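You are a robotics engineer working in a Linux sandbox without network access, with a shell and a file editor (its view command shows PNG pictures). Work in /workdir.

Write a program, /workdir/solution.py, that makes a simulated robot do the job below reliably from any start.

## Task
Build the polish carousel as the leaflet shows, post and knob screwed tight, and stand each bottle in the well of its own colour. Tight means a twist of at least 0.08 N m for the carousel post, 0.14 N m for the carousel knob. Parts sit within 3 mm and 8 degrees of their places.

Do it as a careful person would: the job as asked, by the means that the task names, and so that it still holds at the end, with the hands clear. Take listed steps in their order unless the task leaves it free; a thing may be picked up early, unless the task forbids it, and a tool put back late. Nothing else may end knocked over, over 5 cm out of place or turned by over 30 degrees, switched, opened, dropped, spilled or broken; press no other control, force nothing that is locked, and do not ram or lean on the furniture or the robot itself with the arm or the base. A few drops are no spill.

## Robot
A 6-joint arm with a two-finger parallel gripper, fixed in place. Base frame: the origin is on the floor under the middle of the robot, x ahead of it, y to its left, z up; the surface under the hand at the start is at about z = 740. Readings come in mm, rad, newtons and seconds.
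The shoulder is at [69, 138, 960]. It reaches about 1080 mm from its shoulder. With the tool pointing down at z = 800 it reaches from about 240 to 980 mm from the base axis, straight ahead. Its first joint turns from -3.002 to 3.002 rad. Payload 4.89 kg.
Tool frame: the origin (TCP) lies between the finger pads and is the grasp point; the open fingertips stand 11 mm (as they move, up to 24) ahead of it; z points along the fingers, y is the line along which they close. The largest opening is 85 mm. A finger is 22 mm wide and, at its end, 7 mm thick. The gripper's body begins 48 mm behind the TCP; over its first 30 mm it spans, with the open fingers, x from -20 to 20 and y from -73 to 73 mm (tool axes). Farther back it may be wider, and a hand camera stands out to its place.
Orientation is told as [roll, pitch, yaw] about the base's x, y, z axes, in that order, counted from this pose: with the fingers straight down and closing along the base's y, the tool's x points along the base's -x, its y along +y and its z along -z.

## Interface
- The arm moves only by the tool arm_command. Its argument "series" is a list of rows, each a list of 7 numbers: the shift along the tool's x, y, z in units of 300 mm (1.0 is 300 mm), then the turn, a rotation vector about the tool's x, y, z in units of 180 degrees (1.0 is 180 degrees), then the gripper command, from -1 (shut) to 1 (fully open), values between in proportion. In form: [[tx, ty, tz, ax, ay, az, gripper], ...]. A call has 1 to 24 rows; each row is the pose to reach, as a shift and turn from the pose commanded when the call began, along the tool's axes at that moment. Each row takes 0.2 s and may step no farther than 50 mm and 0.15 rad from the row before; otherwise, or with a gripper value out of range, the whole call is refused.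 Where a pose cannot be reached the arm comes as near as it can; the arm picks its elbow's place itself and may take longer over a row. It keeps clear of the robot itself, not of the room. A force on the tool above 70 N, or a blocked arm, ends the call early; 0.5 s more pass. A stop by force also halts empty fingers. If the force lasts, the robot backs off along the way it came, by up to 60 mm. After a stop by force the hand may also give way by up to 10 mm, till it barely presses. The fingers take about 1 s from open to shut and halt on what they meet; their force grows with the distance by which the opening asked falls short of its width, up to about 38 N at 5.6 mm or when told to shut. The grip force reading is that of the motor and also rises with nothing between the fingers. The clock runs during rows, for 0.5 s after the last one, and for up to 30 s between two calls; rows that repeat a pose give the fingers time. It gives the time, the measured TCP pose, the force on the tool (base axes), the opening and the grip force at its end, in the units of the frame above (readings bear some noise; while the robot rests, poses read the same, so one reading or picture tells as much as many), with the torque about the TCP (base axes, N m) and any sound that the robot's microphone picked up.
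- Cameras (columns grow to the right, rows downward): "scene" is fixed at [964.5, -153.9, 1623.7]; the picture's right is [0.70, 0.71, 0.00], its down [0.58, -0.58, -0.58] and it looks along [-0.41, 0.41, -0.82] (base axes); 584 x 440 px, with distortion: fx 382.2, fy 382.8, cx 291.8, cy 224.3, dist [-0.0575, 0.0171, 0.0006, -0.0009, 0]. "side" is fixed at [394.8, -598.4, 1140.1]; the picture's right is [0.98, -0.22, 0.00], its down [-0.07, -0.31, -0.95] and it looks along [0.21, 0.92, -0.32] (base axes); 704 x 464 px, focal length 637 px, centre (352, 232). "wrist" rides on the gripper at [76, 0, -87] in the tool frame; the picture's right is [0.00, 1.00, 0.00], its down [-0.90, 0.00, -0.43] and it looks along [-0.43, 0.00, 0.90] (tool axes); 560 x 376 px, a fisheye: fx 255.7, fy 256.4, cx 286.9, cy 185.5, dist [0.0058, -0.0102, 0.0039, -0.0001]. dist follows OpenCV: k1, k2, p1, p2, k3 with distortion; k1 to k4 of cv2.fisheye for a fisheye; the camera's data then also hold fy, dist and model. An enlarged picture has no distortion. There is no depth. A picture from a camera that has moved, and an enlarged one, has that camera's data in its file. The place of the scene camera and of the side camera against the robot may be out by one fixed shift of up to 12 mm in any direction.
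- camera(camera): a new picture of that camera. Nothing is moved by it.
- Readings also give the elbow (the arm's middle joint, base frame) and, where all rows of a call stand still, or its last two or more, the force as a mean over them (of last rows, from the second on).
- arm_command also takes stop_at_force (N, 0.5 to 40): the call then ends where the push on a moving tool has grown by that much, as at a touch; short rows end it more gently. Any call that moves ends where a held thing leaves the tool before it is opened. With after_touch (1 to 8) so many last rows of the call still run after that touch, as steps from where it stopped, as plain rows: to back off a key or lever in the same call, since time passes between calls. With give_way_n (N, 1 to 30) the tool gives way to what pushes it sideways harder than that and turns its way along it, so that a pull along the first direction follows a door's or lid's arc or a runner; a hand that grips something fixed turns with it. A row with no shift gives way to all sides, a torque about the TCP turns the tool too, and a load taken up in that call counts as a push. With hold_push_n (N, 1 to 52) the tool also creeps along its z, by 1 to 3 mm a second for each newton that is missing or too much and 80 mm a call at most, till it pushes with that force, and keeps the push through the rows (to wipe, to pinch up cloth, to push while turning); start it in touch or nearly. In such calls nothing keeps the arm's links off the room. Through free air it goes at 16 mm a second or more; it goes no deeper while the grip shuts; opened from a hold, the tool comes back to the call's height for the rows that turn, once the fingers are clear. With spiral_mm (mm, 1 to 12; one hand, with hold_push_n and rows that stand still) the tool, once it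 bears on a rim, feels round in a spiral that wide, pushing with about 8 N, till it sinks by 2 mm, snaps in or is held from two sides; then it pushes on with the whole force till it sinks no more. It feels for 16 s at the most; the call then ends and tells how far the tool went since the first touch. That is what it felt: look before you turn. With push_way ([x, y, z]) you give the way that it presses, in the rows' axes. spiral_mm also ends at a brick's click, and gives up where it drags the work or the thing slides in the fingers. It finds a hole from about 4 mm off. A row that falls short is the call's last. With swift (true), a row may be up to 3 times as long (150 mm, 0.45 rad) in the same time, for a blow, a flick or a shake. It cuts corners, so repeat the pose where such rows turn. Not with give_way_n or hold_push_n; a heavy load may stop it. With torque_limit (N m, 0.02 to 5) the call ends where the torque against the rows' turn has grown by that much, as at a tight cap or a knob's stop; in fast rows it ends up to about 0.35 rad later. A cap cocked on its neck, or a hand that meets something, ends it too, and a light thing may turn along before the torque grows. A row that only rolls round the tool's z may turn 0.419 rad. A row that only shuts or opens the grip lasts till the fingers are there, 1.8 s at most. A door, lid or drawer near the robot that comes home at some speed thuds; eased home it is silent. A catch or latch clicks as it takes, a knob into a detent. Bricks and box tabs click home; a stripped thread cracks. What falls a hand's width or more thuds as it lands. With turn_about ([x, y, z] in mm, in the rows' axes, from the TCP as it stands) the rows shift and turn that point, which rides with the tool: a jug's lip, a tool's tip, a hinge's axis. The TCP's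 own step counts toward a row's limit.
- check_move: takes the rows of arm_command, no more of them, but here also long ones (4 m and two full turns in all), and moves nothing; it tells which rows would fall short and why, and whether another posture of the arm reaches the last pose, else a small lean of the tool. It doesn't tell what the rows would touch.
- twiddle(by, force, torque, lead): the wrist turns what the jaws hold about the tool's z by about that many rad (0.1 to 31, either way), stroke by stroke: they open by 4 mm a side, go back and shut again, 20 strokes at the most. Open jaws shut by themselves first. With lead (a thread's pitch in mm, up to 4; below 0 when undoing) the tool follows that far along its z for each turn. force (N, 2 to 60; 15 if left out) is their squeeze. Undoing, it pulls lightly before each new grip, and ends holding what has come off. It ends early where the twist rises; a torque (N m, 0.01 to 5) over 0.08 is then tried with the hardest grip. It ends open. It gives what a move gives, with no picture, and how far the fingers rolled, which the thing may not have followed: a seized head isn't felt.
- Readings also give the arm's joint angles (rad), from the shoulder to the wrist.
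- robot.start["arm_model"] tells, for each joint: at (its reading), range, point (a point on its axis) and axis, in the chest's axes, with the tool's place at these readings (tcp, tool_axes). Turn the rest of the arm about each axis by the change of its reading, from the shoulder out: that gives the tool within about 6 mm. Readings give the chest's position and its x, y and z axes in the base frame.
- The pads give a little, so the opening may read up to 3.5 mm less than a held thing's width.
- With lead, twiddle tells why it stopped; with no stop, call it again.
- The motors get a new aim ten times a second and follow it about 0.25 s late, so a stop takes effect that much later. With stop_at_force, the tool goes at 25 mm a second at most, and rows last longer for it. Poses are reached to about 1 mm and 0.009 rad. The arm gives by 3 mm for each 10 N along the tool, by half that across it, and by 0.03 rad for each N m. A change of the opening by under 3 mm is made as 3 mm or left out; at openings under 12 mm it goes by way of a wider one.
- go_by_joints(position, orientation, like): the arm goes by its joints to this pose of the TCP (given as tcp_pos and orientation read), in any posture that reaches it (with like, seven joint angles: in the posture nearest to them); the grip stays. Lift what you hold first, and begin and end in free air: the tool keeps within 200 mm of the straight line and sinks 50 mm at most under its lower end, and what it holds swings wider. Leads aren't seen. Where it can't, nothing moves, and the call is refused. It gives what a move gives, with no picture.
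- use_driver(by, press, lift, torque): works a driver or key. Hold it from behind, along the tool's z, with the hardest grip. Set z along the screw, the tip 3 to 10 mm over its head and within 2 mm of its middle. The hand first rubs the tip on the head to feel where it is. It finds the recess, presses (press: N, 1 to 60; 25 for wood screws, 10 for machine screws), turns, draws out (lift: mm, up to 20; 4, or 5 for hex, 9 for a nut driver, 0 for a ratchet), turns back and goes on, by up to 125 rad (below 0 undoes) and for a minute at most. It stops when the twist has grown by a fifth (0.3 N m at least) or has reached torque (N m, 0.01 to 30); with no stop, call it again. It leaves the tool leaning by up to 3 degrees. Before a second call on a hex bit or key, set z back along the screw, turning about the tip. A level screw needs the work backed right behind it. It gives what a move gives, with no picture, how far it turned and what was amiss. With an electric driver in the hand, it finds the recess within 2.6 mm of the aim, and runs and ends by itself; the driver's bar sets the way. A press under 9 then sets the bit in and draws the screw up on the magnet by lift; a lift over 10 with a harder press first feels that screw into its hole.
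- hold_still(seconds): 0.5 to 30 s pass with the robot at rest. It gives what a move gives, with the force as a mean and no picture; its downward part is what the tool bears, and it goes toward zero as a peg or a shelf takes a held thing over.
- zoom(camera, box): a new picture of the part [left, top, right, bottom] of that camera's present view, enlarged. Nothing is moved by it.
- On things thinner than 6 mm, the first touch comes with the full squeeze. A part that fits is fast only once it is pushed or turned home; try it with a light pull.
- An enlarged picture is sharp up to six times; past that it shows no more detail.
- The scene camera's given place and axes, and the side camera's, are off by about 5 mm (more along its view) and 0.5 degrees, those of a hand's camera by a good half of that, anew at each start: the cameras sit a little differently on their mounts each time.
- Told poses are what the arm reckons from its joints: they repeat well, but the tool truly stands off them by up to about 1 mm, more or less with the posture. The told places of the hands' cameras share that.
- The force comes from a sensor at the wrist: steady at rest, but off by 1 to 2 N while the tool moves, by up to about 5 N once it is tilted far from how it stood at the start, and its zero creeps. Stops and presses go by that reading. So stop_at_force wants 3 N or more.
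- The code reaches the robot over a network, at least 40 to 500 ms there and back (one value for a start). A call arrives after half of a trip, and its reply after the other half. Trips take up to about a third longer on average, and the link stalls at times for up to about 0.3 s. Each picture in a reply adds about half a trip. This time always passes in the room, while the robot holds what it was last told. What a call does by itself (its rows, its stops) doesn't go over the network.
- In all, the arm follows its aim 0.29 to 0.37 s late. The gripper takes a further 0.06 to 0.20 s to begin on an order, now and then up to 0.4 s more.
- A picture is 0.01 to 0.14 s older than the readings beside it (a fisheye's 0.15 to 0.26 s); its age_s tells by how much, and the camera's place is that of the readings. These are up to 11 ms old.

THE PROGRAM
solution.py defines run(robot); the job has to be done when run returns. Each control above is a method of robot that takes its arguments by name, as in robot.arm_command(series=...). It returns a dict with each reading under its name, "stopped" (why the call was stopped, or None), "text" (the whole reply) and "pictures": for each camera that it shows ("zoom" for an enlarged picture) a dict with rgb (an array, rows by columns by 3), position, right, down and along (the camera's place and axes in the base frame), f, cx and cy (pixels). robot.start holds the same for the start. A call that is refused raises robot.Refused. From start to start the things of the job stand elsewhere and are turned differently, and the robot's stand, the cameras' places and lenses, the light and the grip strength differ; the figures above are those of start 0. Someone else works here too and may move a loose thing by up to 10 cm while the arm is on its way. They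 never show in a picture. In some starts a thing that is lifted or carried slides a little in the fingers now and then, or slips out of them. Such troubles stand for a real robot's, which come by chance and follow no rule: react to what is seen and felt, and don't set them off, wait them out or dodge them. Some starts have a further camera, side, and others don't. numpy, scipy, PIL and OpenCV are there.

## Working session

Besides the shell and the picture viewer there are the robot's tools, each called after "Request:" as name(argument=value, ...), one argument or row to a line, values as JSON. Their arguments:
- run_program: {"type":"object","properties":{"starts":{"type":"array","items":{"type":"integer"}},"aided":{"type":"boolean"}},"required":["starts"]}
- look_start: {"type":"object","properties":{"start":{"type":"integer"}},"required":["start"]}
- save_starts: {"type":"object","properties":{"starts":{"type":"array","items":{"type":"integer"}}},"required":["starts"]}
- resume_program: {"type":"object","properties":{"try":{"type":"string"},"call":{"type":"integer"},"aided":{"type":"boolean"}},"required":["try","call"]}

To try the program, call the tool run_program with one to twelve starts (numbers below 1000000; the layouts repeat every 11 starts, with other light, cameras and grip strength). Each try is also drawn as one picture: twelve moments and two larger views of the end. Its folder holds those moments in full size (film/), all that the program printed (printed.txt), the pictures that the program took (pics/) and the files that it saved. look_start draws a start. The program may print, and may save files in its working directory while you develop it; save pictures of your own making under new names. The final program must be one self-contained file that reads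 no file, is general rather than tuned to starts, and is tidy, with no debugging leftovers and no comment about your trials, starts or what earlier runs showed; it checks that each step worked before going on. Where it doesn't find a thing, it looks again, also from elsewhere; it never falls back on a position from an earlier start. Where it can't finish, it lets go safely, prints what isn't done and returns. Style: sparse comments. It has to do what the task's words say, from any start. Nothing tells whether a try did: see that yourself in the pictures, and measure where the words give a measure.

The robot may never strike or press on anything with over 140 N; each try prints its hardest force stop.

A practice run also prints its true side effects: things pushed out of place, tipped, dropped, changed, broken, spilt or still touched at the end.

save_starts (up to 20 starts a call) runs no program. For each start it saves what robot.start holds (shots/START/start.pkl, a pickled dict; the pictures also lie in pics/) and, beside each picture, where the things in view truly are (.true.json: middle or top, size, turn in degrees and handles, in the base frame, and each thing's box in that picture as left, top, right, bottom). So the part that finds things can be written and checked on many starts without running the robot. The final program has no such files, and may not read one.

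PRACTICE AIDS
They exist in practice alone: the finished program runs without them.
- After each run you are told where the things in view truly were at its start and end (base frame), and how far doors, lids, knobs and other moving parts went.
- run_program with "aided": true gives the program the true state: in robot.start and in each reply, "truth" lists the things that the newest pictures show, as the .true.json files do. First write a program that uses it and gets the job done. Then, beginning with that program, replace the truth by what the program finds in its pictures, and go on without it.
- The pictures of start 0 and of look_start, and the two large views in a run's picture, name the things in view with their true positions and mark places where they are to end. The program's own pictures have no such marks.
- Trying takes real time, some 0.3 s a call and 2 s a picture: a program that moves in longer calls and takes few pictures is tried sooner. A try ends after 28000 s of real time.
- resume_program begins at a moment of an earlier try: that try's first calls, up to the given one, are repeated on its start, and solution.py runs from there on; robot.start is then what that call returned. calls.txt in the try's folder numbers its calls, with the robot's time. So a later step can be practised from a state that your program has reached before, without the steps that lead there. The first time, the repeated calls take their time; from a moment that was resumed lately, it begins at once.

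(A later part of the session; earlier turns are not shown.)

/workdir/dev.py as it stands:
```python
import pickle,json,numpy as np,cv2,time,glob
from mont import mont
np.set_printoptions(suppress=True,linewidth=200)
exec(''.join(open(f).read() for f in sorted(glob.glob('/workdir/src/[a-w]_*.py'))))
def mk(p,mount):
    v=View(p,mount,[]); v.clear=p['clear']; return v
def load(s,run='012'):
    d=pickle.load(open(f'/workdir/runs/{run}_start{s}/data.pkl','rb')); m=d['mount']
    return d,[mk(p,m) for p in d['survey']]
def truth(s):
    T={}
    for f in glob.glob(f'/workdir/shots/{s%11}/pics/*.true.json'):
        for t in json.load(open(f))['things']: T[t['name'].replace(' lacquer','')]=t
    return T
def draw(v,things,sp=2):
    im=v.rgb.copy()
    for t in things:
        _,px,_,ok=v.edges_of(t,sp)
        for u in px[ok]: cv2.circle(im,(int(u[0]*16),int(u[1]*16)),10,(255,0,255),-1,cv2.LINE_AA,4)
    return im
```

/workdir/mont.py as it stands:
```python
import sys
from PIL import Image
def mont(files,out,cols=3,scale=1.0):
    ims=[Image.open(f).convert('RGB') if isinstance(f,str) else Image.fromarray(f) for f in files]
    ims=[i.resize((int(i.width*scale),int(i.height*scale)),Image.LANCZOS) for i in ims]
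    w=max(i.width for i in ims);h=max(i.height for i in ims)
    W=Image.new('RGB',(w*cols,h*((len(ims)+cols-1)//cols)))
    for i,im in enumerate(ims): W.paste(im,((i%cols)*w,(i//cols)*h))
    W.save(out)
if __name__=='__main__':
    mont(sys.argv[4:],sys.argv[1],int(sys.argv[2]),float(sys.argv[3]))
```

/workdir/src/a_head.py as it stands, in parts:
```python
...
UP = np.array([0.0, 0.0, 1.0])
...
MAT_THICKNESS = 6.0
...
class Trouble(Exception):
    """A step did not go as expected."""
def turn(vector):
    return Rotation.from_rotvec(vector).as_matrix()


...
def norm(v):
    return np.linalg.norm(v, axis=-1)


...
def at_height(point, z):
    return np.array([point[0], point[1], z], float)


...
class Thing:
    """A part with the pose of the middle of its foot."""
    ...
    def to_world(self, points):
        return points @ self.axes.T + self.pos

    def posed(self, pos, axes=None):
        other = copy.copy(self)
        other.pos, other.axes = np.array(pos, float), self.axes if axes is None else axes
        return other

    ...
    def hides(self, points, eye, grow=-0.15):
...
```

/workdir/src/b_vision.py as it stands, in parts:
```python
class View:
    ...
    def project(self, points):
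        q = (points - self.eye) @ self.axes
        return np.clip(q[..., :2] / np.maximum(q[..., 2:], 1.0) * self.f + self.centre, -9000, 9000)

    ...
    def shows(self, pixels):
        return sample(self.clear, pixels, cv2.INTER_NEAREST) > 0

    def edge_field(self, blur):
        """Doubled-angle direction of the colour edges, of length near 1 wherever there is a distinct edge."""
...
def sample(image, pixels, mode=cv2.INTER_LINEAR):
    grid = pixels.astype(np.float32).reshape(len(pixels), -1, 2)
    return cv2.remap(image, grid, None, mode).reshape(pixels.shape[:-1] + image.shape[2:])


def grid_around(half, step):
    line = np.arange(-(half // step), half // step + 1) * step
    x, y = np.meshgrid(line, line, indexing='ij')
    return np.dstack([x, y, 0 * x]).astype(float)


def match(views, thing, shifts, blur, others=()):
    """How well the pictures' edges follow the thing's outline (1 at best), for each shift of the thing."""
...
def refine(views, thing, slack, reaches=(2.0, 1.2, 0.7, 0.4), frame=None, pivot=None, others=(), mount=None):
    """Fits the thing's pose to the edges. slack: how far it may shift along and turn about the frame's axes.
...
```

View /workdir/pics/m.png

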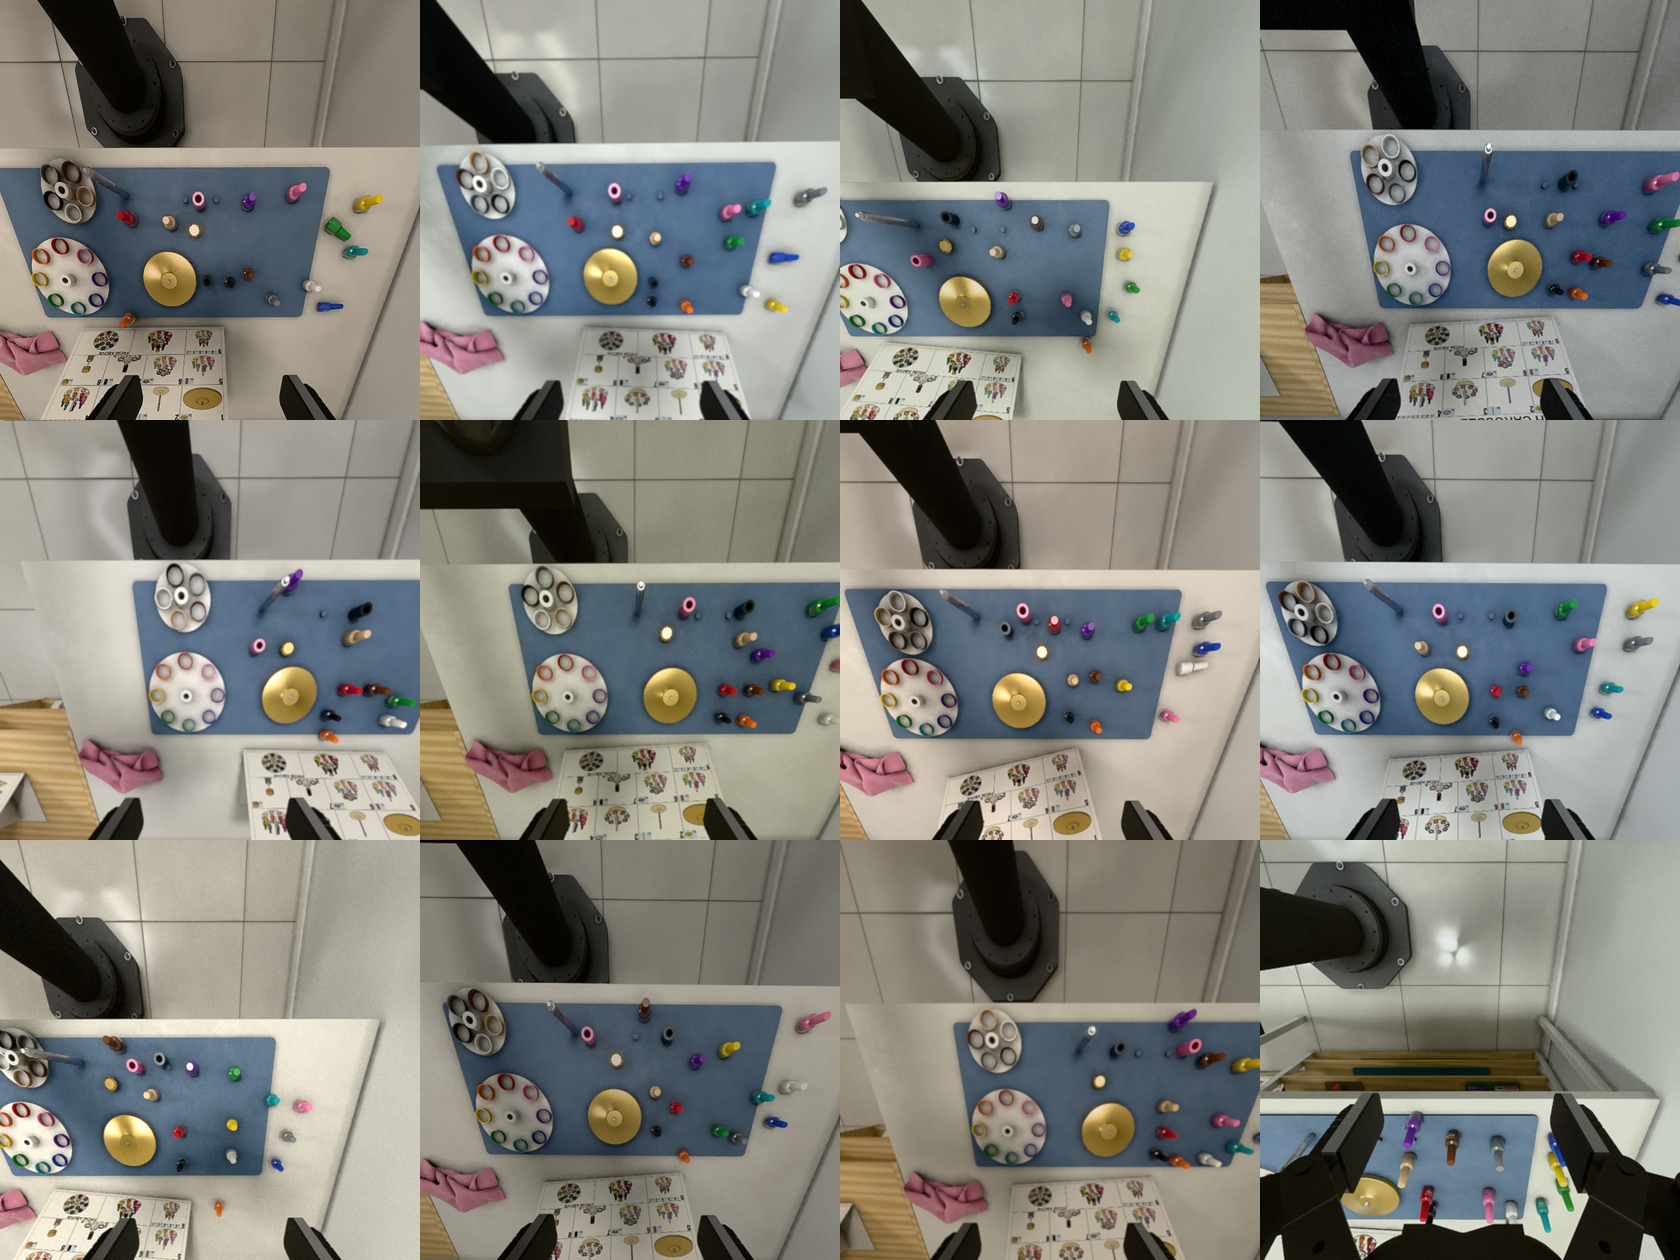

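```bash
cd /workdir; cat > src/d_find.py <<'E'


class Ground:
    """The mat's rectangle, and the height of mat and table."""

    def __init__(self, views, mat_z):
        self.mat_z = mat_z
        grid = grid_around(900, 3) + at_height(np.mean([v.eye for v in views], 0), mat_z)
        votes = np.zeros(grid.shape[:2])
        for view in views:
            pixels = view.project(grid)
            shown, tone = view.shows(pixels), np.log(sample(view.rgb, pixels) + 5.0)
            if shown.any():
                blue = tone[..., 2] - tone[..., 0]
                bright = shown & (tone[..., 0] >= np.percentile(tone[..., 0][shown], 85))
                blue -= np.clip(np.median(blue[bright]), -0.2, 0.1)
                votes += shown * np.where((blue > 0.28) & (tone[..., 1] > tone[..., 0]), 1, -1)
        mask = cv2.morphologyEx((votes > 0).astype(np.uint8), cv2.MORPH_OPEN, np.ones((3, 3)))
        count, labels, stats, _ = cv2.connectedComponentsWithStats(cv2.dilate(mask, np.ones((9, 9))))
        if count < 2 or stats[1:, 4].max() < 1500:
            raise Trouble('the mat is not in view')
        cells = grid[(labels == 1 + stats[1:, 4].argmax()) & (mask > 0)]
        frames = [turn(angle * UP) for angle in np.radians(np.arange(-45, 45, 0.25))]
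        bounds = [np.percentile(cells @ frame, [0.5, 99.5], axis=0) for frame in frames]
        best = np.argmin([np.ptp(b, axis=0)[:2].prod() for b in bounds])
        self.axes, self.centre = frames[best], frames[best] @ bounds[best].mean(0)
        self.half = np.ptp(bounds[best], axis=0)[:2] / 2 + 3

    def local(self, points):
        return (points - self.centre) @ self.axes

    def outside(self, points):
        return (abs(self.local(points)[..., :2]) - self.half).max(-1)

    def under(self, points):
        points = np.array(points, float)
        points[..., 2] = self.mat_z - MAT_THICKNESS * (self.outside(points) > 7)
        return points

    def gauge_light(self, view):
        points = self.under(grid_around(400, 8).reshape(-1, 3) + view.eye)
        outside, pixels = self.outside(points), view.project(points)
        on_table = (outside < 180) & (self.local(points)[:, 0] > -self.half[0] - 30)
        use = view.shows(pixels) & (abs(outside) > 8) & on_table
        if use.sum() > 10:
            own = np.where(outside[use, None] < 0, MAT_COLOUR, 1.0)
            view.light = np.median(sample(view.rgb, pixels[use]) / own, axis=0)


MAT_COLOUR = np.array([0.4, 0.52, 0.66])


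def colour_of(views, thing, others=()):
    """The colour of the thing's side (a bottle's cap), with the table as white."""
    _, _, z0, z1, r0, r1, _, _ = thing.shape[-1 if thing.kind in ('bottle', 'knob') else 0]
    colours = []
    for view in views:
        toward = (view.eye - thing.pos) @ thing.axes
        angle, share = np.meshgrid(np.arctan2(toward[1], toward[0]) + np.linspace(-0.9, 0.9, 5),
                                   np.linspace(0.15, 0.85, 6))
        r = r0 + (r1 - r0) * share
        points = thing.to_world(np.dstack([r * np.cos(angle), r * np.sin(angle), z0 + (z1 - z0) * share]))
        points = points.reshape(-1, 3)
        seen = view.shows(view.project(points))
        for other in others:
            seen &= ~other.hides(points, view.eye)
        colours.extend(sample(view.rgb, view.project(points))[seen] / view.light)
    return np.median(colours, axis=0) if len(colours) else np.zeros(3)


def busy_cells(views, grid):
    """Cells of the ground that have edges near them in the pictures."""
    total, count = np.zeros(grid.shape[:2]), np.zeros(grid.shape[:2])
    for view in views:
        pixels = view.project(grid + 12 * UP)
        shown = view.shows(pixels)
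        total += shown * cv2.blur(sample(norm(view.edge_field(1.0)), pixels) * shown, (21, 21))
        count += shown
    return total / np.maximum(count, 1)


def sweep(views, postures, grid, cells, least):
    """Copies of the postures at those cells of the ground where they match best."""
    best, which = np.zeros(grid.shape[:2]), np.zeros(grid.shape[:2], int)
    index = np.argwhere(cells)
    tiles = (index // 28) @ [1000, 1]
    for tile in np.unique(tiles):
        at = tuple(index[tiles == tile].T)
        middle = grid[at].mean(0)
        near = sorted(views, key=lambda v: norm(v.eye - middle))[:4]
        scores = np.array([match(near, p.posed(p.pos + middle), grid[at] - middle, 1.0) for p in postures])
        best[at], which[at] = scores.max(0), scores.argmax(0)
    peaks = np.argwhere((best >= cv2.dilate(best, np.ones((11, 11)))) & (best > least))
    found = []
    for i, j in sorted(peaks.tolist(), key=lambda at: -best[at[0], at[1]])[:30]:
        found.append(postures[which[i, j]].posed(postures[which[i, j]].pos + grid[i, j]))
        found[-1].score = best[i, j]
    return found
E
cat > t4.py <<'E'
from dev import *
import sys
COL={}
for s in range(11,22):
    d,V=load(s); T=truth(s); t0=time.time()
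    g=Ground(V,d['tier'][2])
    for v in V: g.gauge_light(v)
    grid=g.under(grid_around(540,1.5)[150:-150]+g.centre); b=busy_cells(V,grid); cells=(b>.1)&(g.outside(grid)<150)
    v=V[6]; P=g.under(grid_around(300,8).reshape(-1,3)+v.eye); o=g.outside(P); px=v.project(P); ok=v.shows(px)
    print(s,(g.centre-d['tier']).round(),g.half.round(),round(cells.mean(),2),(np.median(sample(v.rgb,px[ok&(o<-8)]),0)/np.median(sample(v.rgb,px[ok&(o>8)&(o<30)]),0)).round(2))
    for kind,n in (('bottle',13),('pink sleeve',1),('black sleeve',1),('knob',1),('post',1),('base',1)):
        C=sweep(V,[Thing(kind,[0,0,0])],grid,cells,.2)[:n+4]
        C=[refine(sorted(V,key=lambda v:norm(v.eye-c.pos))[:4],c,[2,2,0,0,0,0],(1.5,1)) for c in C]; C.sort(key=lambda c:-c.score)
        out=[]
        for c in C:
            k=min(T,key=lambda k:norm(np.array(T[k]['centre'][:2])-c.pos[:2])); e=norm(np.array(T[k]['centre'][:2])-c.pos[:2])
            out.append(f"{k[:6] if e<2.5 else '?'}:{c.score:.2f}")
            if kind=='bottle' and e<2.5 and ' ' not in k: COL.setdefault(k,[]).append(colour_of(V,c))
        if kind!='bottle' and C: COL.setdefault(kind,[]).append(colour_of(V,C[0]))
        print('  ',kind,' '.join(out[9:] if n>1 else out[:2]),end='')
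    print(' t',round(time.time()-t0))
for k,c in COL.items(): print(k,len(c),np.median(c,0).round(2),np.min(c,0).round(2),np.max(c,0).round(2))
E
python3 t4.py
```

```text
11 [-63. 262.   0.] [170. 368.] 0.66 [0.44 0.55 0.69]
   bottle white:0.62 grey:0.58 ?:0.49 pink s:0.47 small :0.46 ?:0.35 ?:0.34 ?:0.34   pink sleeve pink s:0.93 ?:0.52   black sleeve ?:0.81 pink s:0.74   knob ?:0.85 ?:0.70   post ?:0.60 ?:0.34   base ?:0.90 ?:0.31 t 43
12 [-64. 262.   0.] [170. 368.] 0.68 [0.37 0.51 0.66]
   bottle green:0.63 white:0.58 black:0.53 ?:0.51 small :0.50 ?:0.48 ?:0.35 ?:0.32   pink sleeve pink s:0.89 ?:0.59   black sleeve ?:0.75 pink s:0.71   knob ?:0.88 ?:0.70   post ?:0.66 ?:0.34   base ?:0.88 ?:0.33 t 41
13 [-63. 262.   0.] [170. 368.] 0.69 [0.46 0.57 0.7 ]
   bottle purple:0.63 black:0.62 orange:0.59 grey:0.59 ?:0.46 ?:0.45 ?:0.36 small :0.35   pink sleeve pink s:0.91 ?:0.55   black sleeve ?:0.80 pink s:0.74   knob ?:0.83 ?:0.67   post ?:0.50 ?:0.35   base ?:0.90 ?:0.31 t 50
14 [-62. 263.   0.] [169. 368.] 0.8 [0.36 0.49 0.65]
   bottle yellow:0.65 teal:0.64 black:0.60 grey:0.59 ?:0.51 ?:0.46 small :0.45 large :0.36   pink sleeve pink s:0.93 ?:0.66   black sleeve ?:0.90 pink s:0.73   knob ?:0.84 ?:0.68   post ?:0.72 brown:0.41   base ?:0.91 ?:0.33 t 54
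15 [-63. 263.   0.] [169. 369.] 0.66 [0.43 0.55 0.68]
   bottle black:0.61 purple:0.60 orange:0.57 ?:0.48 ?:0.48 ?:0.41 ?:0.39 ?:0.39   pink sleeve pink s:0.90 ?:0.62   black sleeve ?:0.85 pink s:0.76   knob ?:0.85 ?:0.68   post ?:0.61 ?:0.44   base ?:0.90 ?:0.32 t 54
16 [-62. 263.   0.] [169. 368.] 0.7 [0.4  0.52 0.64]
   bottle teal:0.61 grey:0.59 black:0.57 white:0.57 small :0.49 ?:0.48 ?:0.46 large :0.37   pink sleeve pink s:0.91 ?:0.60   black sleeve ?:0.82 pink s:0.73   knob ?:0.87 ?:0.69   post ?:0.68 ?:0.41   base ?:0.91 ?:0.32 t 51
17 [-62. 263.   0.] [170. 369.] 0.64 [0.41 0.53 0.66]
   bottle blue:0.65 grey:0.65 black:0.64 ?:0.52 pink s:0.48 small :0.41 ?:0.35 ?:0.33   pink sleeve pink s:0.90 ?:0.64   black sleeve ?:0.87 pink s:0.72   knob ?:0.84 ?:0.69   post ?:0.58 ?:0.47   base ?:0.89 ?:0.31 t 41
18 [-62. 263.   0.] [170. 368.] 0.67 [0.42 0.54 0.68]
   bottle grey:0.66 black:0.65 teal:0.62 orange:0.62 ?:0.49 ?:0.48 small :0.47 ?:0.18   pink sleeve pink s:0.90 ?:0.64   black sleeve ?:0.86 pink s:0.71   knob ?:0.84 white:0.67   post ?:0.55 ?:0.54   base ?:0.88 ?:0.33 t 45
19 [-64. 266.   0.] [170. 370.] 0.8 [0.42 0.54 0.69]
   bottle teal:0.62 brown:0.62 grey:0.62 orange:0.61 small :0.50 ?:0.50 ?:0.45 ?:0.37   pink sleeve pink s:0.93 ?:0.55   black sleeve ?:0.77 pink s:0.75   knob ?:0.85 ?:0.67   post ?:0.58 orange:0.37   base ?:0.89 ?:0.30 t 47
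20 [-63. 264.   0.] [170. 368.] 0.64 [0.42 0.53 0.65]
   bottle white:0.62 grey:0.62 blue:0.61 black:0.61 ?:0.47 ?:0.44 small :0.43 large :0.36   pink sleeve pink s:0.89 ?:0.63   black sleeve ?:0.85 pink s:0.71   knob ?:0.83 ?:0.69   post ?:0.64 ?:0.39   base ?:0.88 ?:0.32 t 46
21 [-63. 263.   0.] [168. 366.] 0.66 [0.44 0.56 0.68]
   bottle green:0.60 grey:0.60 black:0.59 ?:0.55 purple:0.52 pink s:0.52 small :0.42 ?:0.40   pink sleeve pink s:0.94 ?:0.63   black sleeve ?:0.86 pink s:0.85   knob ?:0.86 yellow:0.72   post ?:0.58 ?:0.38   base ?:0.89 ?:0.31 t 39
red 11 [0.6  0.02 0.1 ] [0.57 0.02 0.07] [0.66 0.03 0.14]
pink 11 [0.92 0.44 0.69] [0.82 0.38 0.61] [1.03 0.55 0.81]
yellow 10 [0.94 0.83 0.08] [0.83 0.71 0.03] [1.1  0.92 0.15]
beige 11 [0.68 0.55 0.41] [0.63 0.51 0.36] [0.7  0.58 0.45]
brown 11 [0.3  0.14 0.06] [0.28 0.12 0.03] [0.33 0.17 0.07]
purple 11 [0.33 0.06 0.6 ] [0.32 0.04 0.57] [0.36 0.1  0.64]
teal 10 [0.07 0.62 0.69] [0.02 0.59 0.65] [0.12 0.72 0.77]
black 11 [0.02 0.04 0.08] [0.01 0.03 0.04] [0.03 0.06 0.12]
orange 11 [0.86 0.41 0.04] [0.79 0.38 0.03] [0.94 0.43 0.07]
white 10 [0.93 0.93 0.96] [0.87 0.89 0.92] [1.14 1.12 1.14]
grey 11 [0.43 0.46 0.51] [0.33 0.37 0.42] [0.53 0.55 0.6 ]
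pink sleeve 11 [0.58 0.24 0.47] [0.54 0.21 0.41] [0.64 0.3  0.52]
black sleeve 11 [0.02 0.09 0.17] [0.01 0.05 0.11] [0.04 0.12 0.21]
knob 11 [0.76 0.63 0.28] [0.72 0.61 0.26] [0.79 0.66 0.34]
post 11 [0.28 0.34 0.46] [0.07 0.07 0.07] [0.34 0.38 0.5 ]
base 11 [0.34 0.32 0.18] [0.28 0.27 0.12] [0.44 0.39 0.24]
green 10 [0.04 0.53 0.22] [0.03 0.5  0.16] [0.18 0.57 0.26]
blue 9 [0.08 0.29 0.77] [0.04 0.25 0.74] [0.16 0.3  0.81]
```

```bash
cd /workdir && ls && cat src/a_head.py src/b_vision.py
```

```text
dev.py
lib0.py
meas.py
mont.py
pics
runs
shots
solution.py
src
start0
t1.py
t2.py
t3.py
t4.py
"""Builds the polish carousel and stands each bottle in the well of its colour. Lengths in mm, angles in rad."""
import copy

import cv2
import numpy as np
from scipy.optimize import linear_sum_assignment
from scipy.spatial.transform import Rotation

UP = np.array([0.0, 0.0, 1.0])
TOOL_DOWN = np.diag([-1.0, 1.0, -1.0])
TABLE_Z = 740.0
MAT_THICKNESS = 6.0
DISC_THICKNESS = 4.0
BASE_SEAT = 22.0
POST_SHOULDER = 158.0
THREAD_LEAD = 1.25
WELL_RING = {'large tier': (8, 77.8), 'small tier': (5, 39.75)}


def well_centres(kind):
    count, radius = WELL_RING[kind]
    return circle(count) * radius + DISC_THICKNESS * UP


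def circle(count):
    angles = np.arange(count) * 2 * np.pi / count
    return np.c_[np.cos(angles), np.sin(angles), np.zeros(count)]


def tier_shape(kind, radius):
    wells = [(x, y, z, 16, 18, 18, 16.5, 'TtBb') for x, y, z in well_centres(kind)]
    return [(0, 0, 0, 4, radius, radius, 7.2, 'T'), (0, 0, 4, 30, 14, 14, 7.2, 'TtS')] + wells


# A shape is a list of upright frusta: x, y, foot z, top z, foot radius, top radius, bore radius, and the edges
# that show in a picture (T/B outer top/bottom rim, t/b inner rims, S the two sides).
SHAPES = {
    'base': [(0, 0, 0, 10, 69.5, 69.5, 0, 'TB'), (0, 0, 10, 19, 69.5, 24, 0, ''), (0, 0, 19, 22, 24, 20, 0, 'T'),
             (0, 0, 22, 31.2, 3.9, 3.9, 0, 'BS'), (0, 0, 31.2, 32, 3.9, 3, 0, 'T')],
    'post': [(0, 0, 0, 156, 7, 7, 0, 'BTS'), (0, 0, 156, 158, 7, 5.6, 0, 'T'),
             (0, 0, 158, 166.2, 3.9, 3.9, 0, 'BS'), (0, 0, 166.2, 167, 3.9, 3, 0, 'T')],
    'large tier': tier_shape('large tier', 97.5),
    'small tier': tier_shape('small tier', 59.5),
    'pink sleeve': [(0, 0, 0, 52, 12, 12, 7.2, 'TtBbS')],
    'black sleeve': [(0, 0, 0, 44, 12, 12, 7.2, 'TtBbS')],
    'knob': [(0, 0, 0, 16, 14.5, 14.5, 0, 'TBS'), (0, 0, 16, 22, 14.5, 11, 0, 'TS')],
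    'bottle': [(0, 0, 0, 29, 14.3, 14.5, 0, 'BS'), (0, 0, 29, 35.5, 14.5, 10, 0, ''),
               (0, 0, 35.5, 69, 8.9, 6.6, 0, 'TBS')],
}


class Trouble(Exception):
    """A step did not go as expected."""


def turn(vector):
    return Rotation.from_rotvec(vector).as_matrix()


def turn_of(matrix):
    return Rotation.from_matrix(matrix).as_rotvec()


def turn_onto(a, b):
    axis = np.cross(a, b)
    return turn(unit(axis) * np.arctan2(norm(axis), a @ b))


def norm(v):
    return np.linalg.norm(v, axis=-1)


def unit(v):
    return v / (norm(v)[..., None] + 1e-12)


def wrap(angle):
    return (angle + np.pi) % (2 * np.pi) - np.pi


def at_height(point, z):
    return np.array([point[0], point[1], z], float)


def tool_axes(yaw, lean=0.0):
    """Tool pointing down; a negative lean tips the wrist toward the camera's side."""
    return turn(yaw * UP) @ turn([0, lean, 0]) @ TOOL_DOWN


class Thing:
    """A part with the pose of the middle of its foot."""

    def __init__(self, kind, pos, axes=None):
        self.kind = self.name = kind
        self.pos = np.array(pos, float)
        self.axes = np.eye(3) if axes is None else axes
        self.shape = SHAPES[kind]
        self.height = max(s[3] for s in self.shape)
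        self.radius = self.shape[0][5]
        self.score = 0.0
        self.colour = None
        self.wells = None

    @property
    def axis(self):
        return self.axes[:, 2]

    @property
    def middle(self):
        return self.along(self.height / 2)

    @property
    def upright(self):
        return self.axis[2] > 0.9

    @property
    def yaw(self):
        return np.arctan2(self.axes[1, 0], self.axes[0, 0])

    def along(self, height):
        return self.pos + height * self.axis

    def to_world(self, points):
        return points @ self.axes.T + self.pos

    def posed(self, pos, axes=None):
        other = copy.copy(self)
        other.pos, other.axes = np.array(pos, float), self.axes if axes is None else axes
        return other

    def outline(self, eye, spacing):
        """Points and directions of the edges that can be seen from eye."""
        local = (eye - self.pos) @ self.axes
        points, ways = [], []
        for x, y, z0, z1, r0, r1, bore, edges in self.shape:
            for key, r, z in (('T', r1, z1), ('B', r0, z0), ('t', bore, z1), ('b', bore, z0)):
                if key in edges:
                    ring = circle(max(10, int(2 * np.pi * min(r, 50) / spacing)))
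                    points.append(ring * r + [x, y, z])
                    ways.append(ring[:, [1, 0, 2]] * [-1, 1, 0])
            e = local - [x, y, z0]
            cosine = (r0 + (r1 - r0) / (z1 - z0) * e[2]) / (np.hypot(e[0], e[1]) + 1e-9)
            if 'S' in edges and abs(cosine) < 1:
                count = int(np.clip((z1 - z0) * norm(unit(e)[:2]) / spacing, 2, 40 / spacing))
                share = (np.arange(count)[:, None] + 0.5) / count
                for side in (-1, 1):
                    angle = np.arctan2(e[1], e[0]) + side * np.arccos(cosine)
                    out = np.array([np.cos(angle), np.sin(angle), 0])
                    a, b = out * r0 + [x, y, z0], out * r1 + [x, y, z1]
                    points.append(a + (b - a) * share)
                    ways.append(np.tile(unit(b - a), (count, 1)))
        points, ways = self.to_world(np.vstack(points)), np.vstack(ways) @ self.axes.T
        seen = ~self.hides(points, eye)
        return points[seen], ways[seen]

    def hides(self, points, eye, grow=-0.15):
        p = (points - self.pos) @ self.axes
        d = unit((eye - points) @ self.axes)
        dz = np.where(abs(d[:, 2]) < 1e-6, 1e-6, d[:, 2])
        a = (d[:, :2] ** 2).sum(1)
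        hidden = np.zeros(len(p), bool)
        for x, y, z0, z1, r0, r1, bore, _ in self.shape:
            t0, t1 = (z0 - p[:, 2]) / dz, (z1 - p[:, 2]) / dz
            near, far = np.maximum(np.minimum(t0, t1), 0), np.maximum(t0, t1)
            q = p[:, :2] - [x, y]
            slope = (r1 - r0) / (z1 - z0)
            r, dr = r0 + grow + slope * (p[:, 2] - z0), slope * dz
            b = (q * d[:, :2]).sum(1)
            t = np.stack([near, far, np.clip((r * dr - b) / (a - dr * dr + 1e-12), near, far)])
            off = a * t * t + 2 * b * t + (q * q).sum(1)
            outside_bore = off.max(0) > (bore - grow) ** 2 if bore else True
            hidden |= (far > near) & (off < (r + dr * t) ** 2).any(0) & outside_bore
        return hidden

    def columns(self):
        """Upright cylinders (x, y, radius, top) that cover the thing and all beneath it."""
        if abs(self.axis[2]) > 0.97:
            return [(*self.to_world(np.array([x, y, z1]))[:2], max(r0, r1),
                     max(self.along(z0)[2], self.along(z1)[2])) for x, y, z0, z1, r0, r1, _, _ in self.shape]
        spots = [self.along(h) for h in np.linspace(4, self.height - 4, 2 + int(self.height / 10))]
        return [(x, y, self.radius + 1, z + self.radius * norm(self.axis[:2])) for x, y, z in spots]


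class View:
    """An enlarged (hence undistorted) picture of the wrist camera."""

    def __init__(self, picture, mount, hand_boxes):
        self.rgb = picture['rgb']
        self.told_eye = np.array(picture['position'], float)
        self.told_axes = turn(turn_of(np.array([picture['right'], picture['down'], picture['along']], float).T))
        self.f, self.centre = picture['f'], np.array([picture['cx'], picture['cy']])
        self.set_mount(mount)
        self.tones = np.sqrt(self.rgb.astype(np.float32) + 8) * 20
        self.smooth = cv2.GaussianBlur(self.tones, (0, 0), 0.9)
        self.fields = {}
        self.light = np.ones(3)
        self.clear = np.zeros(self.rgb.shape[:2], np.uint8)
        self.clear[3:-3, 3:-3] = 1
        for corners in hand_boxes:
            cv2.fillConvexPoly(self.clear, cv2.convexHull(self.project(corners).astype(np.int32)), 0)

    def set_mount(self, mount):
        self.eye = self.told_eye + self.told_axes @ mount[:3]
        self.axes = self.told_axes @ turn(mount[3:])

    def project(self, points):
        q = (points - self.eye) @ self.axes
        return np.clip(q[..., :2] / np.maximum(q[..., 2:], 1.0) * self.f + self.centre, -9000, 9000)

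    def pixel_size(self, point):
        return max((point - self.eye) @ self.axes[:, 2], 20.0) / self.f

    def shows(self, pixels):
        return sample(self.clear, pixels, cv2.INTER_NEAREST) > 0

    def edge_field(self, blur):
        """Doubled-angle direction of the colour edges, of length near 1 wherever there is a distinct edge."""
        level = max(0, int(round(2 * np.log2(blur))))
        if level not in self.fields:
            blur = 2 ** (level / 2)
            image = cv2.GaussianBlur(self.tones, (0, 0), blur)
            gx, gy = (cv2.Sobel(image, cv2.CV_32F, *order, scale=blur / 8) for order in ((1, 0), (0, 1)))
            xx, xy, yy = (gx * gx).sum(2), (gx * gy).sum(2), (gy * gy).sum(2)
            self.fields[level] = np.dstack([xx - yy, 2 * xy]) / (xx + yy + 16)[..., None]
        return self.fields[level]

    def edges_of(self, thing, spacing, others=()):
        points, ways = thing.outline(self.eye, spacing)
        pixels = self.project(points)
        normals = unit(self.project(points + 0.1 * ways) - pixels)[:, ::-1] * [-1, 1]
        seen = self.shows(pixels)
        for other in others:
            seen &= ~other.hides(points, self.eye)
        return points, pixels, normals, seen

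    def nearest_edges(self, pixels, normals, reach):
        """Offset along each normal to the likeliest edge, and that edge's strength."""
        steps = np.arange(-np.ceil(reach) - 1, np.ceil(reach) + 1.1, 0.5)
        profile = sample(self.smooth, pixels[:, None] + normals[:, None] * steps[:, None], cv2.INTER_CUBIC)
        slope = norm(profile[:, 2:] - profile[:, :-2])
        before, here, after, steps = slope[:, :-2], slope[:, 1:-1], slope[:, 2:], steps[2:-2]
        merit = np.sqrt(here) * ((here >= before) & (here >= after)) * np.exp(-0.7 * (steps / reach) ** 2)
        best = np.arange(len(merit)), merit.argmax(1)
        shift = 0.5 * (before[best] - after[best]) / (before[best] - 2 * here[best] + after[best] - 1e-6)
        return steps[best[1]] + 0.5 * np.clip(shift, -1, 1), here[best] * (merit[best] > 0)


def sample(image, pixels, mode=cv2.INTER_LINEAR):
    grid = pixels.astype(np.float32).reshape(len(pixels), -1, 2)
    return cv2.remap(image, grid, None, mode).reshape(pixels.shape[:-1] + image.shape[2:])


def grid_around(half, step):
    line = np.arange(-(half // step), half // step + 1) * step
    x, y = np.meshgrid(line, line, indexing='ij')
    return np.dstack([x, y, 0 * x]).astype(float)


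def match(views, thing, shifts, blur, others=()):
    """How well the pictures' edges follow the thing's outline (1 at best), for each shift of the thing."""
    total, weight = np.zeros(len(shifts)), np.zeros(len(shifts))
    for view in views:
        size = view.pixel_size(thing.middle)
        if abs(view.project(thing.middle) - len(view.rgb) / 2).max() > len(view.rgb) / 2 + thing.radius / size:
            continue
        points, _, normals, seen = view.edges_of(thing, max(2.0, 2.5 * blur, thing.radius / 20), others)
        if others:
            points, normals = points[seen], normals[seen]
        if len(points) < 8:
            continue
        pixels = view.project(points + shifts[:, None])
        doubled = np.c_[normals[:, 0] ** 2 - normals[:, 1] ** 2, 2 * normals[:, 0] * normals[:, 1]]
        shown = view.shows(pixels)
        total += ((sample(view.edge_field(blur / size), pixels) * doubled).sum(2) * shown).mean(1)
        weight += shown.mean(1)
    return total / np.maximum(weight, 0.6)


def search(views, thing, half, step, postures=None, others=()):
    """The best matching copy of the thing within half of its place."""
    shifts = grid_around(half, step).reshape(-1, 3)
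    found = []
    for posture in postures or [thing]:
        scores = match(views, posture, shifts, 0.65 * step, others)
        found.append(posture.posed(posture.pos + shifts[scores.argmax()]))
        found[-1].score = scores.max()
    return max(found, key=lambda t: t.score)


def edge_equations(view, thing, pivot, reach, others):
    """Rows for a shift and turn of the thing and of the camera on its mount, the gaps to close, their weights."""
    size = view.pixel_size(thing.middle)
    points, pixels, normals, seen = view.edges_of(thing, max(1.0, 3 * size), others)
    if seen.sum() < 8:
        return np.zeros((0, 12)), np.zeros(0), np.zeros(0)
    points, pixels, normals = points[seen], pixels[seen], normals[seen]
    gaps, strength = view.nearest_edges(pixels, normals, max(reach / size, 1.5))
    q = (points - view.eye) @ view.axes
    across = np.c_[normals, -(normals * q[:, :2]).sum(1) / q[:, 2]]
    world = across @ view.axes.T
    rows = np.c_[world, np.cross(points - pivot, world), -across, -np.cross(q, across)]
    return rows, gaps * q[:, 2] / view.f, np.clip(strength / 8, 0, 1) ** 2


def refine(views, thing, slack, reaches=(2.0, 1.2, 0.7, 0.4), frame=None, pivot=None, others=(), mount=None):
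    """Fits the thing's pose to the edges. slack: how far it may shift along and turn about the frame's axes.

    With mount given, that error of the camera's mounting is fitted too, in place."""
    frame = np.eye(3) if frame is None else frame
    pivot = thing.middle if pivot is None else pivot
    scale = np.r_[slack, np.repeat([3.0, 0.005], 3) * (mount is not None)]
    start, state = thing, np.zeros(12)
    for reach in reaches:
        parts = [edge_equations(view, thing, pivot, reach, others) for view in views]
        rows, gaps, trust = (np.concatenate(column) for column in zip(*parts))
        rows = np.c_[rows[:, :3] @ frame, rows[:, 3:6] @ frame, rows[:, 6:]] * scale
        step = np.zeros(12)
        for _ in range(6):
            weights = 2 * trust / (1 + ((gaps - rows @ step) / (0.3 * reach)) ** 2)
            step = np.linalg.solve((rows.T * weights) @ rows + np.eye(12), rows.T @ (weights * gaps) - state)
        state += step
        shift, spin = frame @ (state * scale)[:3], turn(frame @ (state * scale)[3:6])
        thing = start.posed(pivot + shift + spin @ (start.pos - pivot), spin @ start.axes)
        if mount is not None:
            mount += (step * scale)[6:]
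            for view in views:
                view.set_mount(mount)
    thing.score = match(views, thing, np.zeros((1, 3)), 0.5, others)[0]
    return thing
```

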